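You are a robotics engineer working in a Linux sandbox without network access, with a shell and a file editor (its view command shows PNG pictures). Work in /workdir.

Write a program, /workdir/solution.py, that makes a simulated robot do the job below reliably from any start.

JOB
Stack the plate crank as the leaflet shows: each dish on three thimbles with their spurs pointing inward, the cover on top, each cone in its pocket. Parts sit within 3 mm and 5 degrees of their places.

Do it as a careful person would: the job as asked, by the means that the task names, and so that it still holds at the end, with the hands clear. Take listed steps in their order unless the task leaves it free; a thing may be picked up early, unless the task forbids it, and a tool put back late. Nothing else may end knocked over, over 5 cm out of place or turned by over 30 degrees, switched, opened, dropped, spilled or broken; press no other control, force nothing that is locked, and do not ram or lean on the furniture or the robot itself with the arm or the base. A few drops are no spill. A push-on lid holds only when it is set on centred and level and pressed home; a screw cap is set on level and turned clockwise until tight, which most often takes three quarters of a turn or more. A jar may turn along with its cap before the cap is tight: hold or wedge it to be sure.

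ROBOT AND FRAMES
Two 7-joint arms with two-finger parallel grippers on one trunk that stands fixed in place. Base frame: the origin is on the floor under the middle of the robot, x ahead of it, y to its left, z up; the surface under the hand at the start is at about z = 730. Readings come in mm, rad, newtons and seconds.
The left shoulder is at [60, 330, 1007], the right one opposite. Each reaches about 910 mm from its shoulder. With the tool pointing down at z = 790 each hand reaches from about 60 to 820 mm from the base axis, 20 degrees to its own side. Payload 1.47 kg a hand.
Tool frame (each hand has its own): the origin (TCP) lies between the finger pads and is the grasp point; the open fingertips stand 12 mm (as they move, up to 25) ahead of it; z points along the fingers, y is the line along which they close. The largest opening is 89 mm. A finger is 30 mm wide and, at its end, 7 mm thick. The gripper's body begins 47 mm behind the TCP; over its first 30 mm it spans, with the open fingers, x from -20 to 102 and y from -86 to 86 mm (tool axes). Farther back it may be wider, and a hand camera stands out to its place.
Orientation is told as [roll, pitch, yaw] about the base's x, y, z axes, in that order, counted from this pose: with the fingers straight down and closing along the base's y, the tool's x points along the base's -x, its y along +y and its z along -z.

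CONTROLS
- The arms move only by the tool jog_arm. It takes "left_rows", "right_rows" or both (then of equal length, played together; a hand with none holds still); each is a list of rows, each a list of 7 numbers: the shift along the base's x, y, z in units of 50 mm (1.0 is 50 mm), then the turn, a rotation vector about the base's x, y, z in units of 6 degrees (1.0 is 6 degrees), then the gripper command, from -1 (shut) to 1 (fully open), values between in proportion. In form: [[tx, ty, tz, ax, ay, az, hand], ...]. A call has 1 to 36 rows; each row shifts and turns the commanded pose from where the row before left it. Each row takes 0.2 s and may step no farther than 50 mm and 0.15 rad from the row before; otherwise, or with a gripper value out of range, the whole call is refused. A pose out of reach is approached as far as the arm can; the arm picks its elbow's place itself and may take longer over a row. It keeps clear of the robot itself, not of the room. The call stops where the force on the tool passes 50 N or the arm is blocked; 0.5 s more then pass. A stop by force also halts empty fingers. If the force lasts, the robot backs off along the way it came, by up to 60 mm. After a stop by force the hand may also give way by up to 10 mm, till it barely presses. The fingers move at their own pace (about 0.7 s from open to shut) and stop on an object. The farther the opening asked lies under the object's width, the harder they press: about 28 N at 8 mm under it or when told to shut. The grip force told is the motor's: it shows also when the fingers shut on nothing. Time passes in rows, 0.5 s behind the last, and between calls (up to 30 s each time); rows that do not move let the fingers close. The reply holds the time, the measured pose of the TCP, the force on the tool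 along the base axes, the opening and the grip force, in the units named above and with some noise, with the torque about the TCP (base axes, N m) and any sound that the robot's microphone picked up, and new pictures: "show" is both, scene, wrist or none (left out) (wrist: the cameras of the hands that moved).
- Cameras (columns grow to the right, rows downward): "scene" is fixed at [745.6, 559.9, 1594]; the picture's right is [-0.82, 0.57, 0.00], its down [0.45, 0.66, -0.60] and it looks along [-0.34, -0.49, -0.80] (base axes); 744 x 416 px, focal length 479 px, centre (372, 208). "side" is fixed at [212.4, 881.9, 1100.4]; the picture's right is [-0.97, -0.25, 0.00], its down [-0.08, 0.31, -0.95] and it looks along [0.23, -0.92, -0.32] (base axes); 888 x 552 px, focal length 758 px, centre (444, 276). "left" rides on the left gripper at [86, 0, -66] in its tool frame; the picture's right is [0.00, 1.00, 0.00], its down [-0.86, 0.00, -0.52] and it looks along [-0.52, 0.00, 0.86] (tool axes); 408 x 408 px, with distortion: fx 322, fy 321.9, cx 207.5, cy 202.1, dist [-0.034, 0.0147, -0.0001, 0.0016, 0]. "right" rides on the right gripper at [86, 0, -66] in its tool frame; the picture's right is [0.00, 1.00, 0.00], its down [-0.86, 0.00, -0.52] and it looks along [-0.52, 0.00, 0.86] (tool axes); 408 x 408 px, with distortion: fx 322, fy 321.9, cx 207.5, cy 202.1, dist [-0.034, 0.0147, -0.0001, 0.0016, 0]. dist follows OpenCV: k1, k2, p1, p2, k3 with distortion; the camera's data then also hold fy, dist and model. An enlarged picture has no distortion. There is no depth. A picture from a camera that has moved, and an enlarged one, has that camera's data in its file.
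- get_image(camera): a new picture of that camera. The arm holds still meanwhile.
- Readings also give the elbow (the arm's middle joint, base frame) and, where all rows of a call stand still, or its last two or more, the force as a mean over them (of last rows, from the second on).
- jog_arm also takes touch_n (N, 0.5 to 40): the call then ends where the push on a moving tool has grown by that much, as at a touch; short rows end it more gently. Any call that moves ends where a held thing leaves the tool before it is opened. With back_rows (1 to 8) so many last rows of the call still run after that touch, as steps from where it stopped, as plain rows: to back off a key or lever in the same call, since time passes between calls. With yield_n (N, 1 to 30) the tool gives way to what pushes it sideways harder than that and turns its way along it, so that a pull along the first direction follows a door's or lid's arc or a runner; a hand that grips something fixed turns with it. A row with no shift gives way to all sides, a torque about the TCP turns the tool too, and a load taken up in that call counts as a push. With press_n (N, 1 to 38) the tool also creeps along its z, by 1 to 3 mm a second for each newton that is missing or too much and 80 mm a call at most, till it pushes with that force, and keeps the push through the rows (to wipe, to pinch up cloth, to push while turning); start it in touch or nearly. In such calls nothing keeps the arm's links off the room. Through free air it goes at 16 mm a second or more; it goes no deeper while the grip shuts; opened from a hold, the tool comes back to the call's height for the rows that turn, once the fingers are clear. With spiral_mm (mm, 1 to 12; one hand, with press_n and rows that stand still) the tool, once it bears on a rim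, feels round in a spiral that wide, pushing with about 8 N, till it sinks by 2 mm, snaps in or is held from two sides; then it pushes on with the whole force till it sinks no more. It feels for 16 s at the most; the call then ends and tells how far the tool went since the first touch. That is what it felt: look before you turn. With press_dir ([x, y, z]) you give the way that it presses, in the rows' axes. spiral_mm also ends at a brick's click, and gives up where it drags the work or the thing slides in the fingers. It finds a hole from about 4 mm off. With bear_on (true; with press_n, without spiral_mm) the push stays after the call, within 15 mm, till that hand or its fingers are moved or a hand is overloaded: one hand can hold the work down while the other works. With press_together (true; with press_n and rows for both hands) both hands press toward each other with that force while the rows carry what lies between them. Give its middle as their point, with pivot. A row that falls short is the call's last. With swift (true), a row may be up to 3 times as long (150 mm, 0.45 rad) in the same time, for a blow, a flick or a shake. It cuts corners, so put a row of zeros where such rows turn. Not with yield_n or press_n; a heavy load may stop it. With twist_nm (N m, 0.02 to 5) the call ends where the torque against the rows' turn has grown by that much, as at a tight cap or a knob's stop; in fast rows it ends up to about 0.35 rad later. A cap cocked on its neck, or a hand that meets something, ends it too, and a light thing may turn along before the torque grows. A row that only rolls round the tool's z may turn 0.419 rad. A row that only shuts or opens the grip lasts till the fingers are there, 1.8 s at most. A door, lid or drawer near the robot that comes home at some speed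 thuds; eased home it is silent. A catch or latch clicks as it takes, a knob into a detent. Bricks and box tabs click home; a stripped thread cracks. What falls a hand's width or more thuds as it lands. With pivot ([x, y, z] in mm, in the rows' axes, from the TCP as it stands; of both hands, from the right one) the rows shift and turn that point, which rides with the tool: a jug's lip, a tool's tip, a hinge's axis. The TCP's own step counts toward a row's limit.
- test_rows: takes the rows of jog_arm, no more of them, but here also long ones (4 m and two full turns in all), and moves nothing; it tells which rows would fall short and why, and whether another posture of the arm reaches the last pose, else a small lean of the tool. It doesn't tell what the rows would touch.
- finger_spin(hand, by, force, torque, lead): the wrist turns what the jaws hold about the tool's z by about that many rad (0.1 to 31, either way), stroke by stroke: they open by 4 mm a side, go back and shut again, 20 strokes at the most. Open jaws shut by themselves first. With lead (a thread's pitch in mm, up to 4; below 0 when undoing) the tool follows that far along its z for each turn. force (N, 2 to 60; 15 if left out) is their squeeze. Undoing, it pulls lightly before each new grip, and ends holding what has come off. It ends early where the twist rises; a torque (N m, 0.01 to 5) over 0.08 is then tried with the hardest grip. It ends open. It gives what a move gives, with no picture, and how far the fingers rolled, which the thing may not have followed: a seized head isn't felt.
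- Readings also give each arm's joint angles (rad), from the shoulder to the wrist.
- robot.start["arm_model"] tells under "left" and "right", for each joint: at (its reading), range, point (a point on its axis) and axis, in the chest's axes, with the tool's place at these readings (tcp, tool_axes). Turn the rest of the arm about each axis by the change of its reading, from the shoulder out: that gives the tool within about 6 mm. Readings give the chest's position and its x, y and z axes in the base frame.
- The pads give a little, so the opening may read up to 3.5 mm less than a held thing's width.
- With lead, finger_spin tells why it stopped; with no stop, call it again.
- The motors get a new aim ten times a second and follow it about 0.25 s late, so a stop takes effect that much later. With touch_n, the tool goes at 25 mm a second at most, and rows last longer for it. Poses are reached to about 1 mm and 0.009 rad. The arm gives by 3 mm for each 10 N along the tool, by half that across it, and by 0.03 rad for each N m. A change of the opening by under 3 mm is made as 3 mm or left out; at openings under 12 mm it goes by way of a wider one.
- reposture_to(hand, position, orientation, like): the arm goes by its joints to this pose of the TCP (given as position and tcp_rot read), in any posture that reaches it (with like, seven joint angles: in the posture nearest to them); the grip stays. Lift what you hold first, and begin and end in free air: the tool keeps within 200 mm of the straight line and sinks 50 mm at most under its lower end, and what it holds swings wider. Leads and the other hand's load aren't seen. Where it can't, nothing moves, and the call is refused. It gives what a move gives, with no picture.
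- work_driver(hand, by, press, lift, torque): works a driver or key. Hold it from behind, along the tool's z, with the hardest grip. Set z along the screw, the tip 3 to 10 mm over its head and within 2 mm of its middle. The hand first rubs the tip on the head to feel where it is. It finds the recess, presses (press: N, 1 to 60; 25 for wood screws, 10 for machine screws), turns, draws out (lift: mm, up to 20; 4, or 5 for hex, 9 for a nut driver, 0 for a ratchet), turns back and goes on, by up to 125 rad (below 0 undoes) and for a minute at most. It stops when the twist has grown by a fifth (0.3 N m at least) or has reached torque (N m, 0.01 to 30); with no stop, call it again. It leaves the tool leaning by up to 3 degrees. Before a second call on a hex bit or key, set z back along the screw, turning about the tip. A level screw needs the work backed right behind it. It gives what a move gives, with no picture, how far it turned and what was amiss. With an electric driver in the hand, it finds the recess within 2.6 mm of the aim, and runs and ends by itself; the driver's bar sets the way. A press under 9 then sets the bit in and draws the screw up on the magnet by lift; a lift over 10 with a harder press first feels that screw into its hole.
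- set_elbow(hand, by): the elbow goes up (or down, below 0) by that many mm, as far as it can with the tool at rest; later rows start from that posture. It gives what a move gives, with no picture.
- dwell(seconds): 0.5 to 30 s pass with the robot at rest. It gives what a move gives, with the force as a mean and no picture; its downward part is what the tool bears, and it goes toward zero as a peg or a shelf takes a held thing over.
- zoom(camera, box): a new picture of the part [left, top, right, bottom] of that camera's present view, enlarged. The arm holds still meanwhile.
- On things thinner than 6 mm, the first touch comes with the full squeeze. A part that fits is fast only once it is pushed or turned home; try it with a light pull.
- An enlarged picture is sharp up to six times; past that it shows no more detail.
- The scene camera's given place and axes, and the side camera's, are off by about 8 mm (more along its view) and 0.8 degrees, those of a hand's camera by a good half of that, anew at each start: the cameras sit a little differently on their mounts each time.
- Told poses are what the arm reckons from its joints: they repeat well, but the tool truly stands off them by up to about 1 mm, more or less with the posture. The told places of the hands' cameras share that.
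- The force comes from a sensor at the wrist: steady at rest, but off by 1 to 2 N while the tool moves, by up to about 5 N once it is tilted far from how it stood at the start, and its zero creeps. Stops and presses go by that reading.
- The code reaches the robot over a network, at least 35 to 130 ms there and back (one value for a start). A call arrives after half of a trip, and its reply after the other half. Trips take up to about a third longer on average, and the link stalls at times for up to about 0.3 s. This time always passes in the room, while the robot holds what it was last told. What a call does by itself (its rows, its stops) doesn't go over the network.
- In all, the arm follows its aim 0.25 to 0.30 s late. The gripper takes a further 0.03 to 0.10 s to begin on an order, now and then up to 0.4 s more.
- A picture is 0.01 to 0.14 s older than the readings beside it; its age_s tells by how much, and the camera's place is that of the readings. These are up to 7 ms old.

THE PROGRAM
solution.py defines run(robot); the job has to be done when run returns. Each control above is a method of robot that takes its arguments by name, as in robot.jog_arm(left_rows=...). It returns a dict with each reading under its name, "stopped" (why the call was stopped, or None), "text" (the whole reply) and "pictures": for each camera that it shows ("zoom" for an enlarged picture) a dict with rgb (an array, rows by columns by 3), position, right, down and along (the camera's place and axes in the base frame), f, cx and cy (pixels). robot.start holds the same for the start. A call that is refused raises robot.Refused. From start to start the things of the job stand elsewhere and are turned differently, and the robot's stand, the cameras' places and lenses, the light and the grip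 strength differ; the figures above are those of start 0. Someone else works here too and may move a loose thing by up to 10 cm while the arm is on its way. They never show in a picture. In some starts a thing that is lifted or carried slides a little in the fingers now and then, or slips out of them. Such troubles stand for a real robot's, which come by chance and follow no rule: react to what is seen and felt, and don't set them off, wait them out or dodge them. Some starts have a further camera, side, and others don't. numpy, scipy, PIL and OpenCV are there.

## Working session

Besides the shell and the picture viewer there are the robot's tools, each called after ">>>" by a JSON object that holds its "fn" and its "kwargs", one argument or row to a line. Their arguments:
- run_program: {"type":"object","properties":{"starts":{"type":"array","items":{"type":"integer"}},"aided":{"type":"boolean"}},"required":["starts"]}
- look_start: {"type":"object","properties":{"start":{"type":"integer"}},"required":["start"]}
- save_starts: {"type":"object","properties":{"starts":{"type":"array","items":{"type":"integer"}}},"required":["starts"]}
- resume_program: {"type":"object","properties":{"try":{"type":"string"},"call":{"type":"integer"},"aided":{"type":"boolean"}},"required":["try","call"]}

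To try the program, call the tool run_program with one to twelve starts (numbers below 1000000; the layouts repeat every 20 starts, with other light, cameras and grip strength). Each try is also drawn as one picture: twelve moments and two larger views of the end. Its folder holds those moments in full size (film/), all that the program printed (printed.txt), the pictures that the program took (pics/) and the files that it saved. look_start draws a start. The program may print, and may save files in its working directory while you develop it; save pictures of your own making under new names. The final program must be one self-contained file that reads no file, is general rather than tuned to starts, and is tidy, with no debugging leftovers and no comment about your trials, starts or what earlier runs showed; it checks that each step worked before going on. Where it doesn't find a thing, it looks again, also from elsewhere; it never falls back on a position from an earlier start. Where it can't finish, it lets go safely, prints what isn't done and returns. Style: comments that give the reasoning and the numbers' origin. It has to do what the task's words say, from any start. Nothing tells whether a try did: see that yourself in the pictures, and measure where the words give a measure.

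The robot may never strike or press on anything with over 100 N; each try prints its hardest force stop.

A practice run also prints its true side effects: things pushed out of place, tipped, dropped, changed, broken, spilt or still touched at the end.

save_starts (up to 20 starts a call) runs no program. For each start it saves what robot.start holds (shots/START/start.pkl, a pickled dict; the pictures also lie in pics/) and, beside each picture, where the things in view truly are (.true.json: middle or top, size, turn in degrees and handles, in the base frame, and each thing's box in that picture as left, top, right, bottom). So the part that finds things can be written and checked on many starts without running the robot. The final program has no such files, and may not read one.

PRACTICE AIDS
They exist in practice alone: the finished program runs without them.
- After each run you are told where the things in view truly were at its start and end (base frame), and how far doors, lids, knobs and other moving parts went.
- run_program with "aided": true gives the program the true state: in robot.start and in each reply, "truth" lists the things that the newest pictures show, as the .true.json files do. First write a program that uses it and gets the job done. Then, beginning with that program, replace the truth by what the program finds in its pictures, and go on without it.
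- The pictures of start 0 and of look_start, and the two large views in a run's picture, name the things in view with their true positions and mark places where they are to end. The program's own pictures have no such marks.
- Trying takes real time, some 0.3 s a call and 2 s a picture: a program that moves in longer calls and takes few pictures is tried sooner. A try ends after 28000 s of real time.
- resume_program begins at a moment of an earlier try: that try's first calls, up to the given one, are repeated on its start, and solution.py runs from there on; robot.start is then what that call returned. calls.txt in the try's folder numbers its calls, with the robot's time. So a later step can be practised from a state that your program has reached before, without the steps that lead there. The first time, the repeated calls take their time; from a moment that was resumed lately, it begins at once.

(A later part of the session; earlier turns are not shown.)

>>> {"fn": "run_program", "kwargs": {
  "starts": [170,183,186,208],
  "aided": true
}}

```text
start 170: the program ran to its end; ended at 918 s after 607 calls; force stops 0; side effects: none; picture: runs/061_start170/film.png
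truly, at the start (base frame, mm): crank base middle [367.0, -41.0, 754.0], turned -91.0 degrees; kiln thimble middle [270.0, -215.0, 761.0], turned -25.0 degrees; kiln thimble middle [488.0, -154.0, 761.0], turned 168.0 degrees; kiln thimble middle [442.0, -174.0, 761.0], turned -165.0 degrees; glazed dish middle [268.0, 301.0, 750.0], turned 54.0 degrees; kiln thimble middle [273.0, -274.0, 761.0], turned 105.0 degrees; kiln thimble middle [332.0, -272.0, 761.0], turned 84.0 degrees; kiln thimble middle [470.0, -263.0, 761.0], turned 29.0 degrees; glazed dish middle [418.0, 148.0, 750.0], turned -91.0 degrees; kiln thimble middle [260.0, -365.0, 761.0], turned 28.0 degrees; kiln thimble middle [322.0, -393.0, 761.0], turned 70.0 degrees; kiln thimble middle [558.0, -329.0, 761.0], turned -128.0 degrees; glazed dish middle [293.0, 150.0, 750.0], turned -91.0 degrees; kiln thimble middle [395.0, -300.0, 761.0], turned 2.0 degrees; kiln thimble middle [562.0, -398.0, 761.0], turned -106.0 degrees; kiln thimble middle [432.0, -363.0, 761.0], turned 112.0 degrees
truly, at the end (base frame, mm): crank base middle [455.0, -13.0, 754.0], turned -92.0 degrees; kiln thimble middle [447.0, 29.0, 867.0], turned -152.0 degrees; kiln thimble middle [445.0, -55.0, 777.0], turned -32.0 degrees; kiln thimble middle [519.0, -15.0, 777.0], turned 89.0 degrees; glazed dish middle [470.0, -13.0, 775.0], turned 82.0 degrees; kiln thimble middle [448.0, 29.0, 807.0], turned -151.0 degrees; kiln thimble middle [444.0, -55.0, 807.0], turned -31.0 degrees; kiln thimble middle [447.0, 29.0, 777.0], turned -152.0 degrees; glazed dish middle [470.0, -14.0, 805.0], turned 118.0 degrees; kiln thimble middle [519.0, -15.0, 867.0], turned 88.0 degrees; kiln thimble middle [444.0, -55.0, 867.0],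 turned -31.0 degrees; kiln thimble middle [445.0, -55.0, 837.0], turned -32.0 degrees; glazed dish middle [470.0, -14.0, 835.0], turned -123.0 degrees; kiln thimble middle [519.0, -15.0, 807.0], turned 88.0 degrees; kiln thimble middle [448.0, 29.0, 837.0], turned -151.0 degrees; kiln thimble middle [519.0, -14.0, 837.0], turned 88.0 degrees
DAZZLE right 6.0 0.8030324875048058
[35] Looking again: the base is not where it was seen.
[601] The crank is stacked.

start 183: the program ran to its end; ended at 1027 s after 627 calls; force stops 0; side effects: none; picture: runs/061_start183/film.png
truly, at the start (base frame, mm): crank base middle [454.0, -104.0, 754.0], turned -7.0 degrees; kiln thimble middle [355.0, -343.0, 761.0], turned 145.0 degrees; kiln thimble middle [374.0, -284.0, 761.0], turned 82.0 degrees; kiln thimble middle [597.0, -171.0, 761.0], turned -117.0 degrees; glazed dish middle [382.0, 233.0, 750.0], turned 90.0 degrees; kiln thimble middle [406.0, -359.0, 761.0], turned -7.0 degrees; kiln thimble middle [476.0, -363.0, 761.0], turned 12.0 degrees; kiln thimble middle [535.0, -302.0, 761.0], turned 143.0 degrees; glazed dish middle [524.0, 59.0, 750.0], turned -91.0 degrees; kiln thimble middle [374.0, -436.0, 761.0], turned 116.0 degrees; kiln thimble middle [506.0, -439.0, 761.0], turned 172.0 degrees; kiln thimble middle [627.0, -540.0, 761.0], turned 152.0 degrees; glazed dish middle [399.0, 62.0, 750.0], turned -91.0 degrees; kiln thimble middle [556.0, -435.0, 761.0], turned 161.0 degrees; kiln thimble middle [662.0, -460.0, 761.0], turned -104.0 degrees; kiln thimble middle [340.0, -515.0, 761.0], turned 163.0 degrees
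truly, at the end (base frame, mm): crank base middle [454.0, -104.0, 754.0], turned -7.0 degrees; kiln thimble middle [495.0, -119.0, 807.0], turned 53.0 degrees; kiln thimble middle [463.0, -42.0, 777.0], turned 174.0 degrees; kiln thimble middle [495.0, -119.0, 777.0], turned 53.0 degrees; glazed dish middle [456.0, -90.0, 775.0], turned -35.0 degrees; kiln thimble middle [462.0, -42.0, 807.0], turned 173.0 degrees; kiln thimble middle [411.0, -109.0, 807.0], turned -68.0 degrees; kiln thimble middle [411.0, -109.0, 777.0], turned -66.0 degrees; glazed dish middle [456.0, -91.0, 805.0], turned -54.0 degrees; kiln thimble middle [463.0, -42.0, 837.0], turned 173.0 degrees; kiln thimble middle [496.0, -118.0, 837.0], turned 52.0 degrees; kiln thimble middle [411.0, -109.0, 867.0], turned -67.0 degrees; glazed dish middle [456.0, -90.0, 835.0], turned -99.0 degrees; kiln thimble middle [411.0, -109.0, 837.0], turned -67.0 degrees; kiln thimble middle [496.0, -118.0, 867.0], turned 53.0 degrees; kiln thimble middle [463.0, -42.0, 867.0], turned 173.0 degrees
DAZZLE right 7.0 0.7398716839677048
[237] Trying again: the thimble isn't where it was seen.
[622] Stopping: no cover can be found. Not done: cover, orange cone, yellow cone, purple cone

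start 186: the program ran to its end; ended at 973 s after 621 calls; force stops 0; side effects: none; picture: runs/061_start186/film.png
truly, at the start (base frame, mm): crank base middle [417.0, -85.0, 754.0], turned -90.0 degrees; kiln thimble middle [322.0, -270.0, 761.0], turned -113.0 degrees; kiln thimble middle [410.0, -226.0, 761.0], turned -128.0 degrees; kiln thimble middle [481.0, -220.0, 761.0], turned 55.0 degrees; glazed dish middle [327.0, 261.0, 750.0], turned 134.0 degrees; kiln thimble middle [421.0, -328.0, 761.0], turned -107.0 degrees; kiln thimble middle [544.0, -178.0, 761.0], turned -154.0 degrees; kiln thimble middle [495.0, -301.0, 761.0], turned 134.0 degrees; glazed dish middle [590.0, 43.0, 750.0], turned 23.0 degrees; kiln thimble middle [288.0, -433.0, 761.0], turned 153.0 degrees; kiln thimble middle [400.0, -408.0, 761.0], turned 79.0 degrees; kiln thimble middle [308.0, -364.0, 761.0], turned 46.0 degrees; glazed dish middle [340.0, 105.0, 750.0], turned -90.0 degrees; kiln thimble middle [323.0, -491.0, 761.0], turned -164.0 degrees; kiln thimble middle [402.0, -465.0, 761.0], turned 115.0 degrees; kiln thimble middle [548.0, -460.0, 761.0], turned 58.0 degrees
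truly, at the end (base frame, mm): crank base middle [417.0, -85.0, 754.0], turned -90.0 degrees; kiln thimble middle [407.0, -128.0, 807.0], turned -30.0 degrees; kiln thimble middle [407.0, -127.0, 777.0], turned -30.0 degrees; kiln thimble middle [407.0, -43.0, 777.0], turned -149.0 degrees; glazed dish middle [431.0, -85.0, 775.0], turned 148.0 degrees; kiln thimble middle [407.0, -43.0, 807.0], turned -150.0 degrees; kiln thimble middle [480.0, -85.0, 777.0], turned 90.0 degrees; kiln thimble middle [480.0, -85.0, 807.0], turned 90.0 degrees; glazed dish middle [431.0, -85.0, 805.0], turned -38.0 degrees; kiln thimble middle [407.0, -43.0, 837.0], turned -150.0 degrees; kiln thimble middle [480.0, -85.0, 837.0], turned 90.0 degrees; kiln thimble middle [407.0, -128.0, 837.0], turned -30.0 degrees; glazed dish middle [431.0, -85.0, 835.0], turned -167.0 degrees; kiln thimble middle [407.0, -43.0, 867.0], turned -150.0 degrees; kiln thimble middle [407.0, -127.0, 867.0], turned -30.0 degrees; kiln thimble middle [481.0, -85.0, 867.0], turned 90.0 degrees
DAZZLE right 6.75 0.8394848135332564
[337] Trying again: the thimble isn't where it was seen.
[616] The crank is stacked.

start 208: the program ran to its end; ended at 1012 s after 632 calls; force stops 0; side effects: none; picture: runs/061_start208/film.png
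truly, at the start (base frame, mm): crank base middle [496.0, -13.0, 754.0], turned 92.0 degrees; kiln thimble middle [426.0, -196.0, 761.0], turned 95.0 degrees; kiln thimble middle [501.0, -169.0, 761.0], turned -69.0 degrees; kiln thimble middle [598.0, -173.0, 761.0], turned 144.0 degrees; glazed dish middle [427.0, 309.0, 750.0], turned -81.0 degrees; kiln thimble middle [426.0, -269.0, 761.0], turned 106.0 degrees; kiln thimble middle [505.0, -274.0, 761.0], turned 143.0 degrees; kiln thimble middle [644.0, -72.0, 761.0], turned 179.0 degrees; glazed dish middle [679.0, 144.0, 750.0], turned -5.0 degrees; kiln thimble middle [385.0, -347.0, 761.0], turned 35.0 degrees; kiln thimble middle [486.0, -336.0, 761.0], turned 168.0 degrees; kiln thimble middle [698.0, -444.0, 761.0], turned 123.0 degrees; glazed dish middle [440.0, 155.0, 750.0], turned -90.0 degrees; kiln thimble middle [623.0, -359.0, 761.0], turned -6.0 degrees; kiln thimble middle [721.0, -292.0, 761.0], turned -70.0 degrees; kiln thimble middle [523.0, -441.0, 761.0], turned 129.0 degrees
truly, at the end (base frame, mm): crank base middle [496.0, -13.0, 754.0], turned 92.0 degrees; kiln thimble middle [508.0, -55.0, 777.0], turned 32.0 degrees; kiln thimble middle [504.0, 30.0, 777.0], turned 153.0 degrees; kiln thimble middle [505.0, 29.0, 807.0], turned 153.0 degrees; glazed dish middle [481.0, -14.0, 775.0], turned -94.0 degrees; kiln thimble middle [508.0, -55.0, 807.0], turned 32.0 degrees; kiln thimble middle [433.0, -15.0, 807.0], turned -88.0 degrees; kiln thimble middle [432.0, -16.0, 777.0], turned -87.0 degrees; glazed dish middle [481.0, -14.0, 805.0], turned -125.0 degrees; kiln thimble middle [433.0, -15.0, 837.0], turned -89.0 degrees; kiln thimble middle [504.0, 29.0, 837.0], turned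 153.0 degrees; kiln thimble middle [508.0, -55.0, 867.0], turned 32.0 degrees; glazed dish middle [481.0, -14.0, 835.0], turned -104.0 degrees; kiln thimble middle [504.0, 29.0, 867.0], turned 152.0 degrees; kiln thimble middle [508.0, -55.0, 837.0], turned 33.0 degrees; kiln thimble middle [433.0, -15.0, 867.0], turned -88.0 degrees
[626] The crank is stacked.
```

```bash
cd /workdir && grep -n "cover\|!!" runs/061_start183/debug.txt | cut -c1-260 | tail -40; ls runs/061_start183/pics | tail -40 | tr '\n' ' '; cat dev/lib.py | head -70
```

```text
152:[244 401s]   propped v38 cover q0.20 (452.3,44.7,824.4) y91.1 t4.5 d(3.4,1.5,-5.6|1.0,4.4,1.2) n7
153:[244 401s]   propped v38 cover q0.14 (456.8,-27.5,765.6) y28.5 t21.1 d(-2.0,4.4,-8.4|10.8,18.2,-3.2) n7
154:[244 401s]   propped v38 cover q0.13 (557.9,17.1,772.5) y22.6 t6.8 d(4.0,9.0,-1.5|-3.1,-6.0,2.4) n7
155:[244 401s]   propped v38 cover q0.17 (504.2,-64.1,804.5) y88.7 t12.9 d(0.3,2.7,-9.5|12.4,-3.3,-1.7) n7
156:[244 401s]   propped v38 cover q0.12 (442.9,1.4,828.4) y30.5 t10.1 d(-3.5,8.3,6.4|-9.9,-2.0,0.8) n7
157:[244 401s]   propped v38 cover q0.24 (445.3,-116.3,754.2) y53.7 t18.2 d(8.9,8.0,4.2|9.8,-15.3,2.8) n7
158:[244 401s]   propped v38 cover q0.09 (397.4,-18.3,828.5) y59.9 t4.4 d(1.0,1.1,-1.5|3.5,-2.8,-5.1) n7
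159:[244 401s]   propped v38 cover q0.16 (308.5,-29.7,818.6) y96.4 t19.6 d(-10.4,-2.9,4.6|6.4,18.6,-7.0) n7
160:[244 401s]   propped v38 cover q0.17 (361.8,46.4,780.7) y2.2 t5.7 d(-2.1,0.7,-1.3|-4.1,3.9,2.3) n7
377:[547 849s]   propped v75 cover q0.21 (406.2,-34.1,872.0) y60.5 t6.1 d(-1.3,-1.6,2.0|1.0,-6.0,0.4) n7
378:[547 849s]   propped v75 cover q0.16 (479.4,-132.6,854.8) y118.6 t1.9 d(-3.1,2.4,0.8|1.2,1.5,3.6) n7
379:[547 849s]   propped v75 cover q0.17 (524.5,-31.6,875.6) y1.4 t7.6 d(4.5,-1.6,-2.4|7.4,1.6,-3.7) n7
380:[547 849s]   propped v75 cover q0.16 (415.4,-79.6,833.0) y-3.5 t16.4 d(2.9,2.9,3.0|15.7,4.9,-4.2) n7
381:[547 849s]   propped v75 cover q0.16 (461.3,-36.8,865.5) y30.6 t4.0 d(1.3,-1.8,-4.5|-3.2,-2.5,0.6) n7
382:[547 849s]   propped v75 cover q0.14 (673.3,178.2,811.3) y113.8 t10.2 d(8.3,0.7,-10.7|10.1,1.7,3.6) n7
383:[547 849s]   propped v75 cover q0.17 (302.7,-13.5,830.4) y92.4 t7.0 d(-2.3,1.5,0.4|-1.3,6.8,2.3) n7
384:[547 849s]   propped v75 cover q0.12 (360.2,145.1,888.2) y89.0 t10.2 d(-4.8,-7.4,-5.8|-7.4,7.1,-1.5) n7
385:[547 849s]   propped v75 cover q0.11 (547.1,-194.1,880.1) y110.0 t7.0 d(2.1,5.9,-5.9|0.4,-7.0,5.1) n7
386:[547 849s]   propped v75 cover q0.14 (393.3,-63.9,871.9) y86.0 t8.9 d(8.3,-1.4,-6.1|2.5,-8.5,-4.2) n7
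392:[586 921s]   propped v85 cover q0.11 (379.9,215.3,874.0) y60.5 t4.1 d(-0.1,0.3,4.0|-2.3,3.5,0.5) n7
393:[586 921s]   propped v85 cover q0.16 (476.5,-164.1,864.2) y115.6 t1.7 d(1.5,0.9,-5.8|-1.1,1.4,0.6) n7
394:[586 921s]   propped v85 cover q0.19 (352.1,-139.3,875.5) y90.3 t8.6 d(-0.4,0.7,-2.5|2.2,8.3,5.5) n7
395:[586 921s]   propped v85 cover q0.16 (454.5,-181.0,894.3) y112.4 t22.1 d(-0.5,1.5,0.3|12.6,18.2,-0.7) n7
396:[586 921s]   propped v85 cover q0.21 (505.8,-124.4,846.8) y31.0 t4.4 d(-4.2,3.1,-7.2|-4.1,-1.5,1.0) n7
397:[586 921s]   propped v85 cover q0.13 (419.9,-32.8,813.0) y87.6 t8.0 d(4.9,-2.8,-1.0|1.7,-7.9,7.4) n7
398:[586 921s]   propped v85 cover q0.16 (488.9,-44.4,880.9) y106.8 t6.9 d(3.9,-4.4,-5.1|1.6,-6.7,1.8) n7
399:[586 921s]   propped v85 cover q0.15 (483.0,-143.0,888.8) y3.7 t22.6 d(-2.0,-5.5,2.8|-22.6,-1.3,-6.0) n7
400:[586 921s]   propped v85 cover q0.14 (388.3,-11.4,890.7) y64.7 t5.7 d(-1.7,-3.9,-3.3|-4.0,4.1,-0.4) n7
401:[586 921s]   propped v85 cover q0.10 (430.6,284.7,868.6) y60.1 t9.5 d(0.6,2.2,-1.4|7.0,6.4,-4.6) n7
408:[622 990s]   propped v95 cover q0.16 (372.1,-144.9,873.9) y52.7 t6.6 d(-0.4,2.6,-4.1|-5.8,-3.0,-2.2) n7
409:[622 990s]   propped v95 cover q0.14 (501.1,-132.4,855.8) y18.0 t21.2 d(-3.9,-9.9,-6.2|-21.2,0.6,-5.4) n7
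410:[622 990s]   propped v95 cover q0.17 (519.7,-147.1,906.2) y108.5 t16.8 d(-10.3,2.9,12.2|-2.1,16.6,-5.9) n7
411:[622 990s]   propped v95 cover q0.16 (465.9,-32.4,869.0) y27.5 t5.2 d(5.9,0.1,-1.0|4.1,-3.3,2.6) n7
412:[622 990s]   propped v95 cover q0.16 (505.4,-70.8,886.7) y100.2 t29.5 d(12.9,-3.3,0.7|-13.5,-26.2,-0.8) n7
413:[622 990s]   propped v95 cover q0.17 (475.5,-48.2,842.2) y-6.0 t7.7 d(-2.0,1.8,-3.8|-7.4,2.1,-5.9) n7
414:[622 990s]   propped v95 cover q0.12 (316.4,68.6,884.0) y30.5 t9.1 d(-1.1,1.1,-10.0|-4.6,7.9,0.5) n7
415:[622 990s]   propped v95 cover q0.17 (515.7,-102.9,867.4) y48.2 t7.8 d(-1.8,2.1,-2.6|-6.1,-4.9,3.2) n7
416:[622 990s]   propped v95 cover q0.15 (467.3,-45.7,885.5) y4.1 t2.3 d(7.3,6.8,-0.5|2.3,0.2,-5.8) n7
417:[622 990s]   propped v95 cover q0.17 (428.7,-128.1,842.3) y26.6 t19.5 d(1.2,-3.1,-11.7|-19.1,4.1,-1.7) n7
421:[622 990s] !! Stopping: no cover can be found. Not done: cover, orange cone, yellow cone, purple cone
602_zoom.json 602_zoom.png 606_zoom.json 606_zoom.png 609_zoom.json 609_zoom.png 612_zoom.json 612_zoom.png 615_zoom.json 615_zoom.png 618_zoom.json 618_zoom.png 626_zoom.json 626_zoom.png 630_zoom.json 630_zoom.png 634_zoom.json 634_zoom.png 638_zoom.json 638_zoom.png 644_zoom.json 644_zoom.png 647_zoom.json 647_zoom.png 651_zoom.json 651_zoom.png 654_zoom.json 654_zoom.png 656_zoom.json 656_zoom.png 659_zoom.json 659_zoom.png 665_zoom.json 665_zoom.png 668_zoom.json 668_zoom.png 671_zoom.json 671_zoom.png 675_zoom.json 675_zoom.png import glob,pickle,json,sys,time,os
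from PIL import Image
for _f in sorted(glob.glob('/workdir/src/*.py')): exec(compile(open(_f).read(),_f,'exec'))
def truth(s):
    t=json.load(open(glob.glob(f'/workdir/shots/{s%20}/pics/*scene.true.json')[0])); t=t if isinstance(t,list) else t.get('things',t)
    out=[]
    for o in t:
        c=np.array(o['centre']); a=o['yaw']+90
        if 'base' in o['name']: out.append(Thing('base',flat(c[0],c[1],742,a-180)@pose((-14.5,0,0))))
        elif 'thimble' in o['name']: out.append(Thing('thimble',flat(c[0],c[1],742,a)@pose((-9,0,0))))
        else: out.append(Thing('dish',flat(c[0],c[1],742,0)))
    return out
def overlay(view,things,sc=1.0,label='',others=()):
    im=cv2.resize(view.rgb,None,fx=sc,fy=sc,interpolation=cv2.INTER_CUBIC if sc>=1 else cv2.INTER_AREA)
    m=cv2.resize(view.usable,im.shape[1::-1])>.5; im[cv2.morphologyEx(m.astype(np.uint8),cv2.MORPH_GRADIENT,np.ones((2,2)))>0]=(255,0,255)
    if things:
        e=Edges(view,things,others,1.25)
        if e.count:
            for u,w in zip((view.project(e.points)+.5)*sc-.5,e.nearest(.5)[1]): cv2.circle(im,tuple(np.round(u*16).astype(int).tolist()),11,(0,255,255) if w>.3 else (255,0,0),-1,cv2.LINE_AA,4)
    cv2.putText(im,label,(4,14),0,.45,(255,255,0),1); return im
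def mont(ims,n,out='/workdir/pics/a.png'):
    ims=list(ims)
    while len(ims)%n: ims.append(0*ims[0])
    Image.fromarray(np.vstack([np.hstack(ims[i:i+n]) for i in range(0,len(ims),n)])).save(out)
def ps(T): return f'({T[0,3]:.1f},{T[1,3]:.1f},{T[2,3]:.1f}) yaw {yaw_of(T):.1f} tilt {tilt_of(T):.1f}'
class FakeHand:
    dazzled=False
    def __init__(s,d): s.__dict__.update(d); s.opening=89; s.mount_doubt=1.5; s.lens=dict(f=322); s.offset=np.array([0,0,d.get('rise',0)]) if 'offset' not in d else d['offset']; s.cast=d.get('cast',np.zeros(2))
def mkview(h,v):
    C=v['told_tool']@h.told_mount; h.pose=pose(h.offset)@v['told_tool']
    return View(h,dict(rgb=v['rgb'],f=v['f'],cx=v['centre'][0]+.5,cy=v['centre'][1]+.5,position=C[:3,3],right=C[:3,0],down=C[:3,1],along=C[:3,2]))
SURV=[22,23,24,26,27,30,31,32,34,37,38,39]
def survey(s):
    d=pickle.load(open(glob.glob(f'/workdir/runs/010_start{s}/survey.pkl')[0],'rb')); out={}
    off=d['right']['base'][:3,3]-d['left']['base'][:3,3]
    for side,n in (('right',6),('left',4)):
        h=FakeHand(d[side]['hand'])
        if side=='left':
            for v in d[side]['V']: v['told_tool']=pose(off)@v['told_tool']
        V=[mkview(h,v) for v in d[side]['V']]; out[side]=V[:n]; out[side+'_cal']=V[n:n+4]; out[side+'_leaf']=V[-1]
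    out['base']=Thing('base',d['right']['base']); out['all']=out['right']+out['left']; return out
def mosaic(views,z=750,xs=(180,850),ys=(-700,560)):
    X,Y=np.meshgrid(np.arange(xs[1],xs[0],-1.),np.arange(ys[1],ys[0],-1.),indexing='ij'); P=np.stack([X,Y,0*X+z],-1)
    best=np.full(X.shape,1e9); out=np.zeros(X.shape+(3,),np.uint8)
    for v in views:
        uv=v.project(P); d=np.where(sample(v.usable,uv)>.99,norm(P-v.camera[:3,3],axis=-1),1e10); m=d<best; out[m]=sample(v.rgb,uv)[m]; best[m]=d[m]
    return out
def load(run):
    d=pickle.load(open(glob.glob(f'/workdir/runs/{run}*/debug.pkl')[0],'rb')); d['dir']=glob.glob(f'/workdir/runs/{run}*')[0]
    d['pics']=sorted(glob.glob(d['dir']+'/pics/*_zoom.png'),key=lambda p:int(os.path.basename(p).split('_')[0]))[-len(d['views']):]; return d
def getview(d,n):
    v=dict(d['views'][n]); v['rgb']=np.array(Image.open(d['pics'][n]).convert('RGB'))
    h=FakeHand(dict(mount=v['mount'],told_mount=v['told_mount'],offset=v['offset'],cast=v['cast'])); h.opening=v['opening']; h.mount_doubt=1
    return mkview(h,v)
def show(run,ns,cols=3,size=600,raw=False):
    d=load(run); ims=[]
    for n in ns:
        v=getview(d,n); L=[l for l in d['log'] if l[1]==n]; last={}
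        for l in L: last[l[0]]=l
        things=[Thing(k,p) for l in last.values() for k,p in l[3]]
        sc=size/v.rgb.shape[0]
        if raw: ims.append(cv2.resize(v.rgb,(size,size),interpolation=cv2.INTER_AREA))
        ims.append(overlay(v,things,sc,f'v{n} '+' '.join(f'{k} {l[2]:.2f}' for k,l in last.items()))[:size,:size])
    mont(ims,cols)
if __name__=='__main__' and len(sys.argv)>2 and sys.argv[0].endswith('lib.py'):
    show(sys.argv[1],[int(a) for a in sys.argv[2].split(',')],*[int(a) for a in sys.argv[3:]])
```

View /workdir/runs/061_start183/film.png

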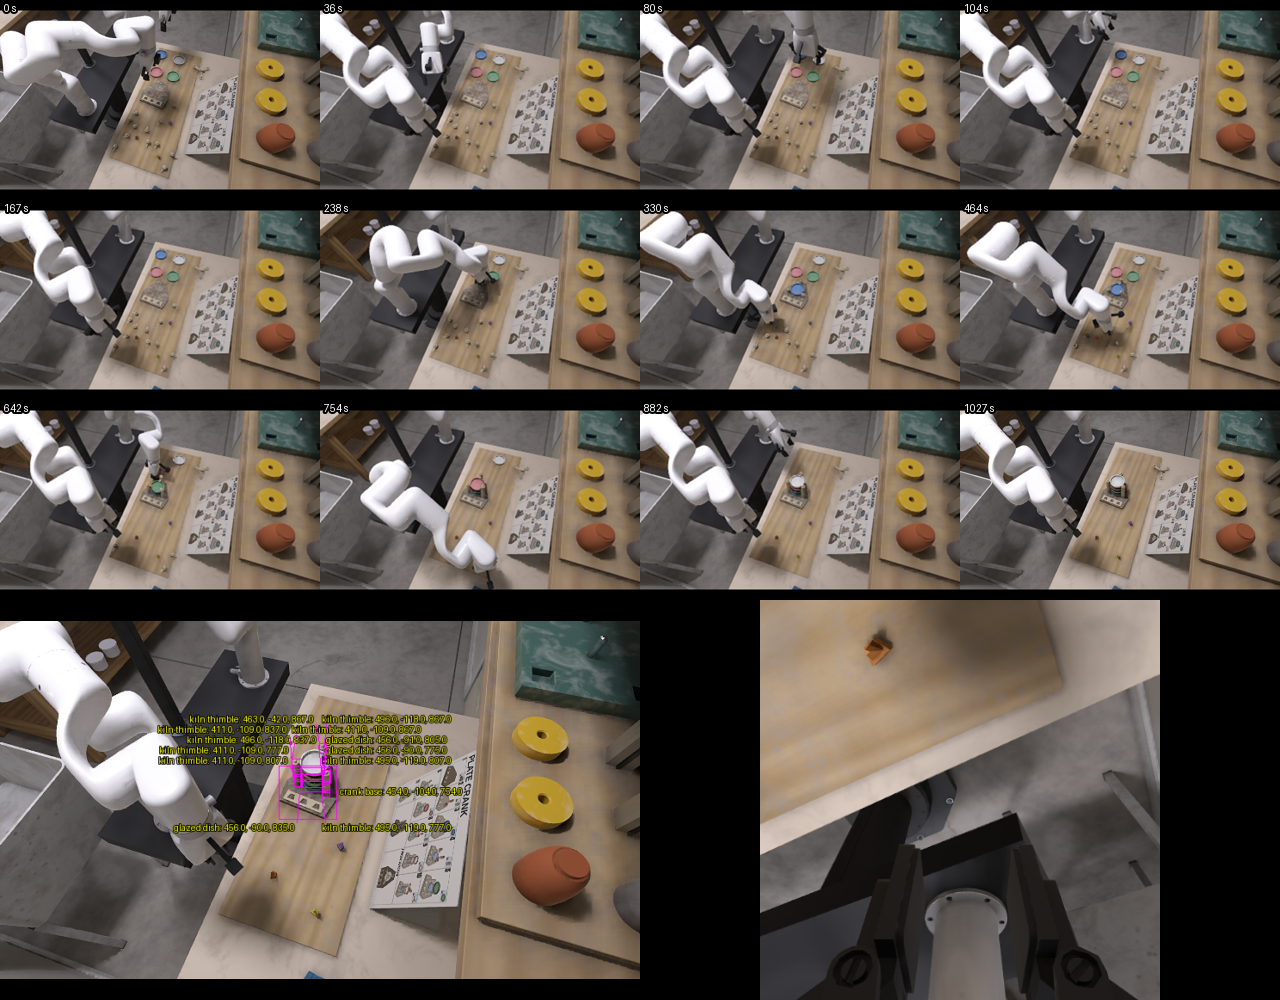

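```bash
cd /workdir && grep -n "board\|leaflet" runs/061_start183/debug.txt | cut -c1-200 | head; grep "stock" runs/061_start183/debug.txt | head -1 | cut -c1-500; grep -h "plan cover\|sight.*cover" runs/*_start{23,43,63,103,123,143}/debug.txt 2>/dev/null| cut -c1-160; python3 dev/lib.py 061_start183 11,12,13,14 2 600; sed -n 1,200p src/30_vision.py
```

```text
14:[93 136s]   find_one v0 board q0.73 L6047 (504.9,-130.9,729.9) y-1.5 t0.0 d(2.9,-2.9,-0.1|0.0,-0.0,0.0)
15:[93 136s]   find_one v0 board q0.56 L5459 (506.7,-60.4,730.0) y-1.5 t0.0 d(0.7,-0.4,-0.0|0.0,-0.0,0.0)
16:[93 136s]   find_one v0 board q0.52 L5834 (503.7,-176.4,730.0) y-1.5 t0.0 d(1.7,-8.4,-0.0|0.0,-0.0,0.0)
[93 136s] stock 17s green dish [524.  59. 742.], blue dish [383. 233. 742.], pink dish [399.  62. 742.], white dish [528. 219. 742.], orange cone [ 436. -424.  742.], yellow cone [ 583. -488.  742.], purple cone [ 598. -284.  742.], thimble [ 478. -372.  742.], thimble [ 405. -368.  742.], thimble [ 383. -286.  741.], thimble [ 590. -167.  742.], thimble [ 541. -295.  742.], thimble [ 507. -431.  742.], thimble [ 360. -336.  742.], thimble [ 559. -427.  742.], thimble [ 382. -433.  742.], thimbl
[353 550s] plan cover (702.4,173.4,737.7) y101.9 t10.9 left cost 1.4 to (455.6,-90.3,878.0) y23.2 t0.0 L4/15 w24 az-120 lean15 at[ 3.  6. 39.] tw -4/-51 0.1s
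[356 554s]   sight v67 cover q0.71 (702.4,173.5,738.3) y101.8 t11.3 d(-0.1,0.1,0.6|-0.5,0.5,0.0) n1
[370 570s] plan cover (702.7,173.3,738.5) y101.9 t11.1 left cost 1.3 to (455.8,-90.4,878.0) y22.9 t0.0 L4/15 w25.5 az-120 lean15 at[ 3.  6. 39.] tw -4/-51 0.1s
[373 576s]   sight v67 cover q0.72 (702.6,173.6,738.3) y102.1 t11.3 d(-0.2,0.3,-0.2|-1.0,0.5,0.2) n1
[362 566s] plan cover (705.3,174.0,731.8) y101.6 t3.4 left cost 2.7 to (456.0,-90.1,878.0) y22.6 t0.0 L3/0 w25.5 az-105 lean0 at[ 0.  0. 36.] tw 10/-36 0.2s
[365 572s]   sight v67 cover q0.74 (702.8,174.0,738.0) y102.3 t11.2 d(-2.5,-0.1,6.2|3.3,7.3,1.1) n1
[366 572s] plan cover (702.8,174.0,738.0) y102.3 t11.2 left cost 1.4 to (456.0,-90.1,878.0) y142.6 t0.0 L4/15 w25.5 az-120 lean15 at[ 3.  6. 39.] tw -4/70 0.1s
[369 575s]   sight v68 cover q0.75 (703.1,173.8,737.8) y102.2 t11.3 d(0.2,-0.2,-0.2|0.1,0.1,-0.0) n1
[520 964s] plan cover (702.9,173.9,735.0) y101.6 t7.9 left cost 1.8 to (434.9,-153.0,878.0) y23.1 t0.0 L8/15 w25.5 az-135 lean15 at[ 5.  5. 39.] tw -19/-60 0.1s
[523 971s]   sight v122 cover q0.72 (702.5,174.1,737.8) y101.7 t11.5 d(-0.4,0.2,2.7|1.9,3.1,0.3) n1

# ----------------------------------------------------------------------------------------------
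# Vision: the parts are as pale as the board, so they are found and measured by their edges
# ----------------------------------------------------------------------------------------------

def log_colours(rgb):
    """Brightness and two colour contrasts on a log scale, so that shade doesn't weaken edges.

    Adding a tenth of the range first keeps the grain of dark areas from being blown up.
    """
    red, green, blue = np.moveaxis(np.log(np.asarray(rgb, np.float32) + 25), -1, 0)
    return np.stack([(red + green + blue) / 3, 1.5 * (red - blue), 1.5 * green - 0.75 * (red + blue)], -1)


# The two colour contrasts of the glazes, the cones and the bare ceramic, read off pictures of them.
TINTS = {'blue': (-0.62, -0.02), 'green': (-0.03, 0.3), 'pink': (0.48, -0.24), 'white': (0.04, 0.0),
         'orange': (1.4, 0.08), 'yellow': (1.2, 0.4), 'purple': (-0.08, -0.36), 'ceramic': (0.33, 0.045)}


def off_colour(tint, colour):
    """Below 1 where a tint passes for the colour; shade and light shift the first contrast more."""
    return norm((tint - TINTS[colour]) / (0.4, 0.18), axis=-1)


def edge_energy(signal):
    """Per pixel: the squared gradient, and the same times cos and sin of twice its direction."""
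    gx, gy = (cv2.Sobel(signal, -1, *order, scale=1 / 8) for order in ((1, 0), (0, 1)))
    xx, yy, xy = (np.einsum('ijk,ijk->ij', a, b) for a, b in ((gx, gx), (gy, gy), (gx, gy)))
    return np.dstack([xx + yy, xx - yy, 2 * xy])


def sample(image, pixels):
    return cv2.remap(image, pixels.astype(np.float32), None, cv2.INTER_LINEAR)


class View:
    """An undistorted picture from a hand's camera, with the tool's pose at that moment."""

    def __init__(self, hand, picture):
        self.hand, self.rgb, self.f = hand, picture['rgb'], picture['f']
        self.centre = np.array([picture['cx'], picture['cy']]) - 0.5
        self.told_tool = pose(-hand.offset) @ hand.pose
        # An enlarged picture has pixels to spare: smoothing them brings out faint edges in shade.
        self.blur = max(0.9, 0.65 * self.f / hand.lens['f'])
        self.signal = log_colours(cv2.GaussianBlur(self.rgb.astype(np.float32), (0, 0), self.blur))
        self.energy = edge_energy(self.signal)
        # Usable pixels: not the picture's border, and not the fingers with a margin round them.
        self.usable = np.zeros(self.rgb.shape[:2], np.float32)
        self.usable[3:-3, 3:-3] = 1
        for corners in finger_solids(hand.opening):
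            points = moved(inv(hand.mount), corners + np.sign(corners - corners.mean(0)) * hand.mount_doubt)
            cv2.fillConvexPoly(self.usable, cv2.convexHull(self.pixels(points).round().astype(np.int32)), 0)
        # Most pixels lie on no edge, so the median tells what noise and wood grain give. The
        # second term is half a grey level, the least that a picture without noise resolves.
        self.faint = 2 * np.median(self.energy[self.usable > 0, 0]) + (0.003 / self.blur) ** 2

    @property
    def tool(self):
        """Worked out anew each time, so that a later calibration corrects earlier views too."""
        return pose(self.hand.offset) @ self.told_tool

    @property
    def camera(self):
        return self.tool @ self.hand.mount

    def pixels(self, points):
        """Where points that are given in the camera's own frame show."""
        return self.f * points[..., :2] / np.maximum(points[..., 2:], 1) + self.centre

    def project(self, points):
        return self.pixels(moved(inv(self.camera), points))

    def shows(self, points):
        return sample(self.usable, self.project(np.atleast_2d(points))[None])[0] > 0.99

    def tint(self, points):
        """The two colour contrasts at these points, less the camera's colour cast."""
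        return sample(self.signal, self.project(points))[..., 1:] - self.hand.cast


def camera_pose(picture):
    axes = np.array([picture['right'], picture['down'], picture['along']], float).T
    return pose(picture['position'], Rotation.from_matrix(axes).as_matrix())


class Edges:
    """What a view shows across the predicted edges of some things, up to `reach` mm either way."""

    def __init__(self, view, things, others, reach):
        camera = view.camera
        eye = camera[:3, 3]
        rows = []
        for thing in things:
            shape = thing.shape
            shown = shape.seen_from(moved(inv(thing.pose), eye))
            points = moved(thing.pose, shape.points[shown])
            keep = view.shows(points) if len(points) else np.zeros(0, bool)
            for other in (*things, *others):
                if other is not thing and keep.any():
                    into = inv(other.pose)
                    keep[keep] = ~other.shape.hides(moved(into, points[keep]), moved(into, eye))
            rows.append(np.c_[points, shape.tangents[shown] @ thing.pose[:3, :3].T, shape.lengths[shown]][keep])
        rows = np.vstack(rows)
        self.count = len(rows)
        if not self.count:
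            return
        self.points = rows[:, :3]
        local = moved(inv(camera), self.points)
        pixels = view.pixels(local)
        along = view.project(self.points + 0.1 * rows[:, 3:6]) - pixels
        self.pixel = local[:, 2] / view.f                               # mm a pixel
        self.slack = local[:, 2] / 250                                  # mm that 0.2 degrees at the arm make
        self.lengths = rows[:, 6] * norm(along, axis=1) * self.pixel / 0.1      # as foreshortened
        along /= norm(along, axis=1)[:, None] + 1e-9
        across = np.c_[-along[:, 1], along[:, 0]]
        # How far each edge moves across itself (mm) as the thing, or else the camera, moves.
        slope = np.c_[across, -np.sum(across * local[:, :2], 1) / local[:, 2]]
        self.slope = slope @ camera[:3, :3].T
        self.by_camera = -np.c_[slope, np.cross(local, slope)]
        # Along a short line across each sample, look for peaks of the gradient in that direction.
        self.half = int(max(2, reach / self.pixel.mean())) + 2
        steps = np.arange(-self.half, self.half + 1)
        lines = pixels[:, None] + steps[None, :, None] * across[:, None]
        energy = sum(sample(view.energy, lines + k * view.blur * along[:, None]) for k in (-1, 0, 1)) / 3
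        total, cos, sin = np.moveaxis(energy, -1, 0)
        aligned = cos * (across[:, :1] ** 2 - across[:, 1:] ** 2) + sin * 2 * across[:, :1] * across[:, 1:]
        rise = np.sqrt(np.maximum(total + aligned, 0) / 2)
        before, here, after = rise[:, :-2], rise[:, 1:-1], rise[:, 2:]
        peak = (here > before) & (here >= after) & (sample(view.usable, lines[:, 1:-1]) > 0.99)
        # Strength: near 1 for a clear edge that runs the right way, 0 for one 30 degrees off.
        self.strength = peak * np.maximum((2 * aligned - total) / (total + view.faint), 0)[:, 1:-1]
        vertex = 0.5 * (before - after) / (before - 2 * here + after - 1e-9)    # of a parabola through the peak
        self.offsets = (steps[1:-1] + peak * vertex) * self.pixel[:, None]

    def by_motion(self, origin):
        """How far each edge moves across itself as the things shift, or turn about this origin."""
        return np.c_[self.slope, np.cross(self.points - origin, self.slope)]

    def support(self, shifts, width):
        """The matched length of edge for each column of shifts (mm), with a tolerance of `width`."""
        spread = max(1.0, width / self.pixel.mean())
        table = cv2.dilate(self.strength.astype(np.float32), np.ones((1, 1 + 2 * int(spread / 2 + 0.5))))
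        table = np.pad(cv2.GaussianBlur(table, (2 * int(2 * spread) + 1, 1), spread / 2), ((0, 0), (1, 1)))
        index = np.clip(np.rint(shifts / self.pixel[:, None]).astype(int) + self.half, 0, 2 * self.half)
        return self.lengths @ np.take_along_axis(table, index, 1)

    def nearest(self, width):
        """For each edge sample the offset (mm) and the weight of the likeliest edge near it."""
        merit = self.strength * np.exp(-0.5 * (self.offsets / np.maximum(width, self.slack[:, None])) ** 2)
        rows, best = np.arange(self.count), merit.argmax(1)
        return self.offsets[rows, best], merit[rows, best]


# Steps that fill a box in six dimensions; the first is no step at all.
SCATTER = np.random.default_rng(0).uniform(-1, 1, (1500, 6)) * (np.arange(1500) > 0)[:, None]
# A hand camera's told place is off by about 5 mm, more along its view, and 0.5 degrees.
MOUNT_ERROR = doubt(5, 10, 0.5, 0.5)


def fit(things, views, spread, others=(), reach=5.0, axes=np.eye(3), calibrate=False):
    """Moves the things, as one rigid body, until their edges lie on those in the views.

    `spread` tells how well their present pose is known (see doubt), along `axes`; `others` may
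    hide them. With `calibrate` the camera's mount is corrected as well. Returns the share of
    the visible edges that are matched, and their length in mm.
    """
    prior = things[0].pose
    frame = np.kron(np.eye(2), axes)
    hand = views[0].hand

    def look(width):
        return [e for e in (Edges(view, things, others, width) for view in views) if e.count]

    def move(step):
        motion = nudged(things[0].pose, step) @ inv(things[0].pose)
        for thing in things:
            thing.pose = motion @ thing.pose

    # Parallel edges lie as little as 5 mm apart, so first try many poses at once, for the whole
    # pattern of edges; only then is each edge drawn to its nearest match.
    edges = look(1.5 * reach)
    if edges:
        slopes = [e.by_motion(prior[:3, 3]) for e in edges]
        box = np.minimum(2 * spread, np.r_[[reach] * 3, [min(0.35, reach / things[0].shape.half.max())] * 3])
        best = np.zeros(6)
        for scale in (1.0, 0.35):
            steps = best + (SCATTER * box * scale) @ frame.T
            best = steps[np.argmax(sum(e.support(s @ steps.T, reach * scale / 4) for e, s in zip(edges, slopes)))]
        move(best)
    # The tolerance narrows to 0.5 mm, about a pixel of the camera at its working distance.
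    for width in np.maximum((reach / 4, reach / 6, 0, 0), 0.5):
        edges = look(2.5 * width)
        if not edges:
            return 0.0, 0.0
        slopes = np.vstack([np.c_[e.by_motion(things[0].pose[:3, 3]) @ frame, e.by_camera] for e in edges])
        offsets, merits = np.hstack([e.nearest(width) for e in edges])
        lengths, slack = np.hstack([(e.lengths, e.slack) for e in edges])
        # Every 5 mm of edge counts as one reading, the better the nearer it is to the camera.
        weights = merits * lengths / 5 / (0.7 * slack) ** 2
        strayed = np.r_[frame.T @ step_between(prior, things[0].pose),
```

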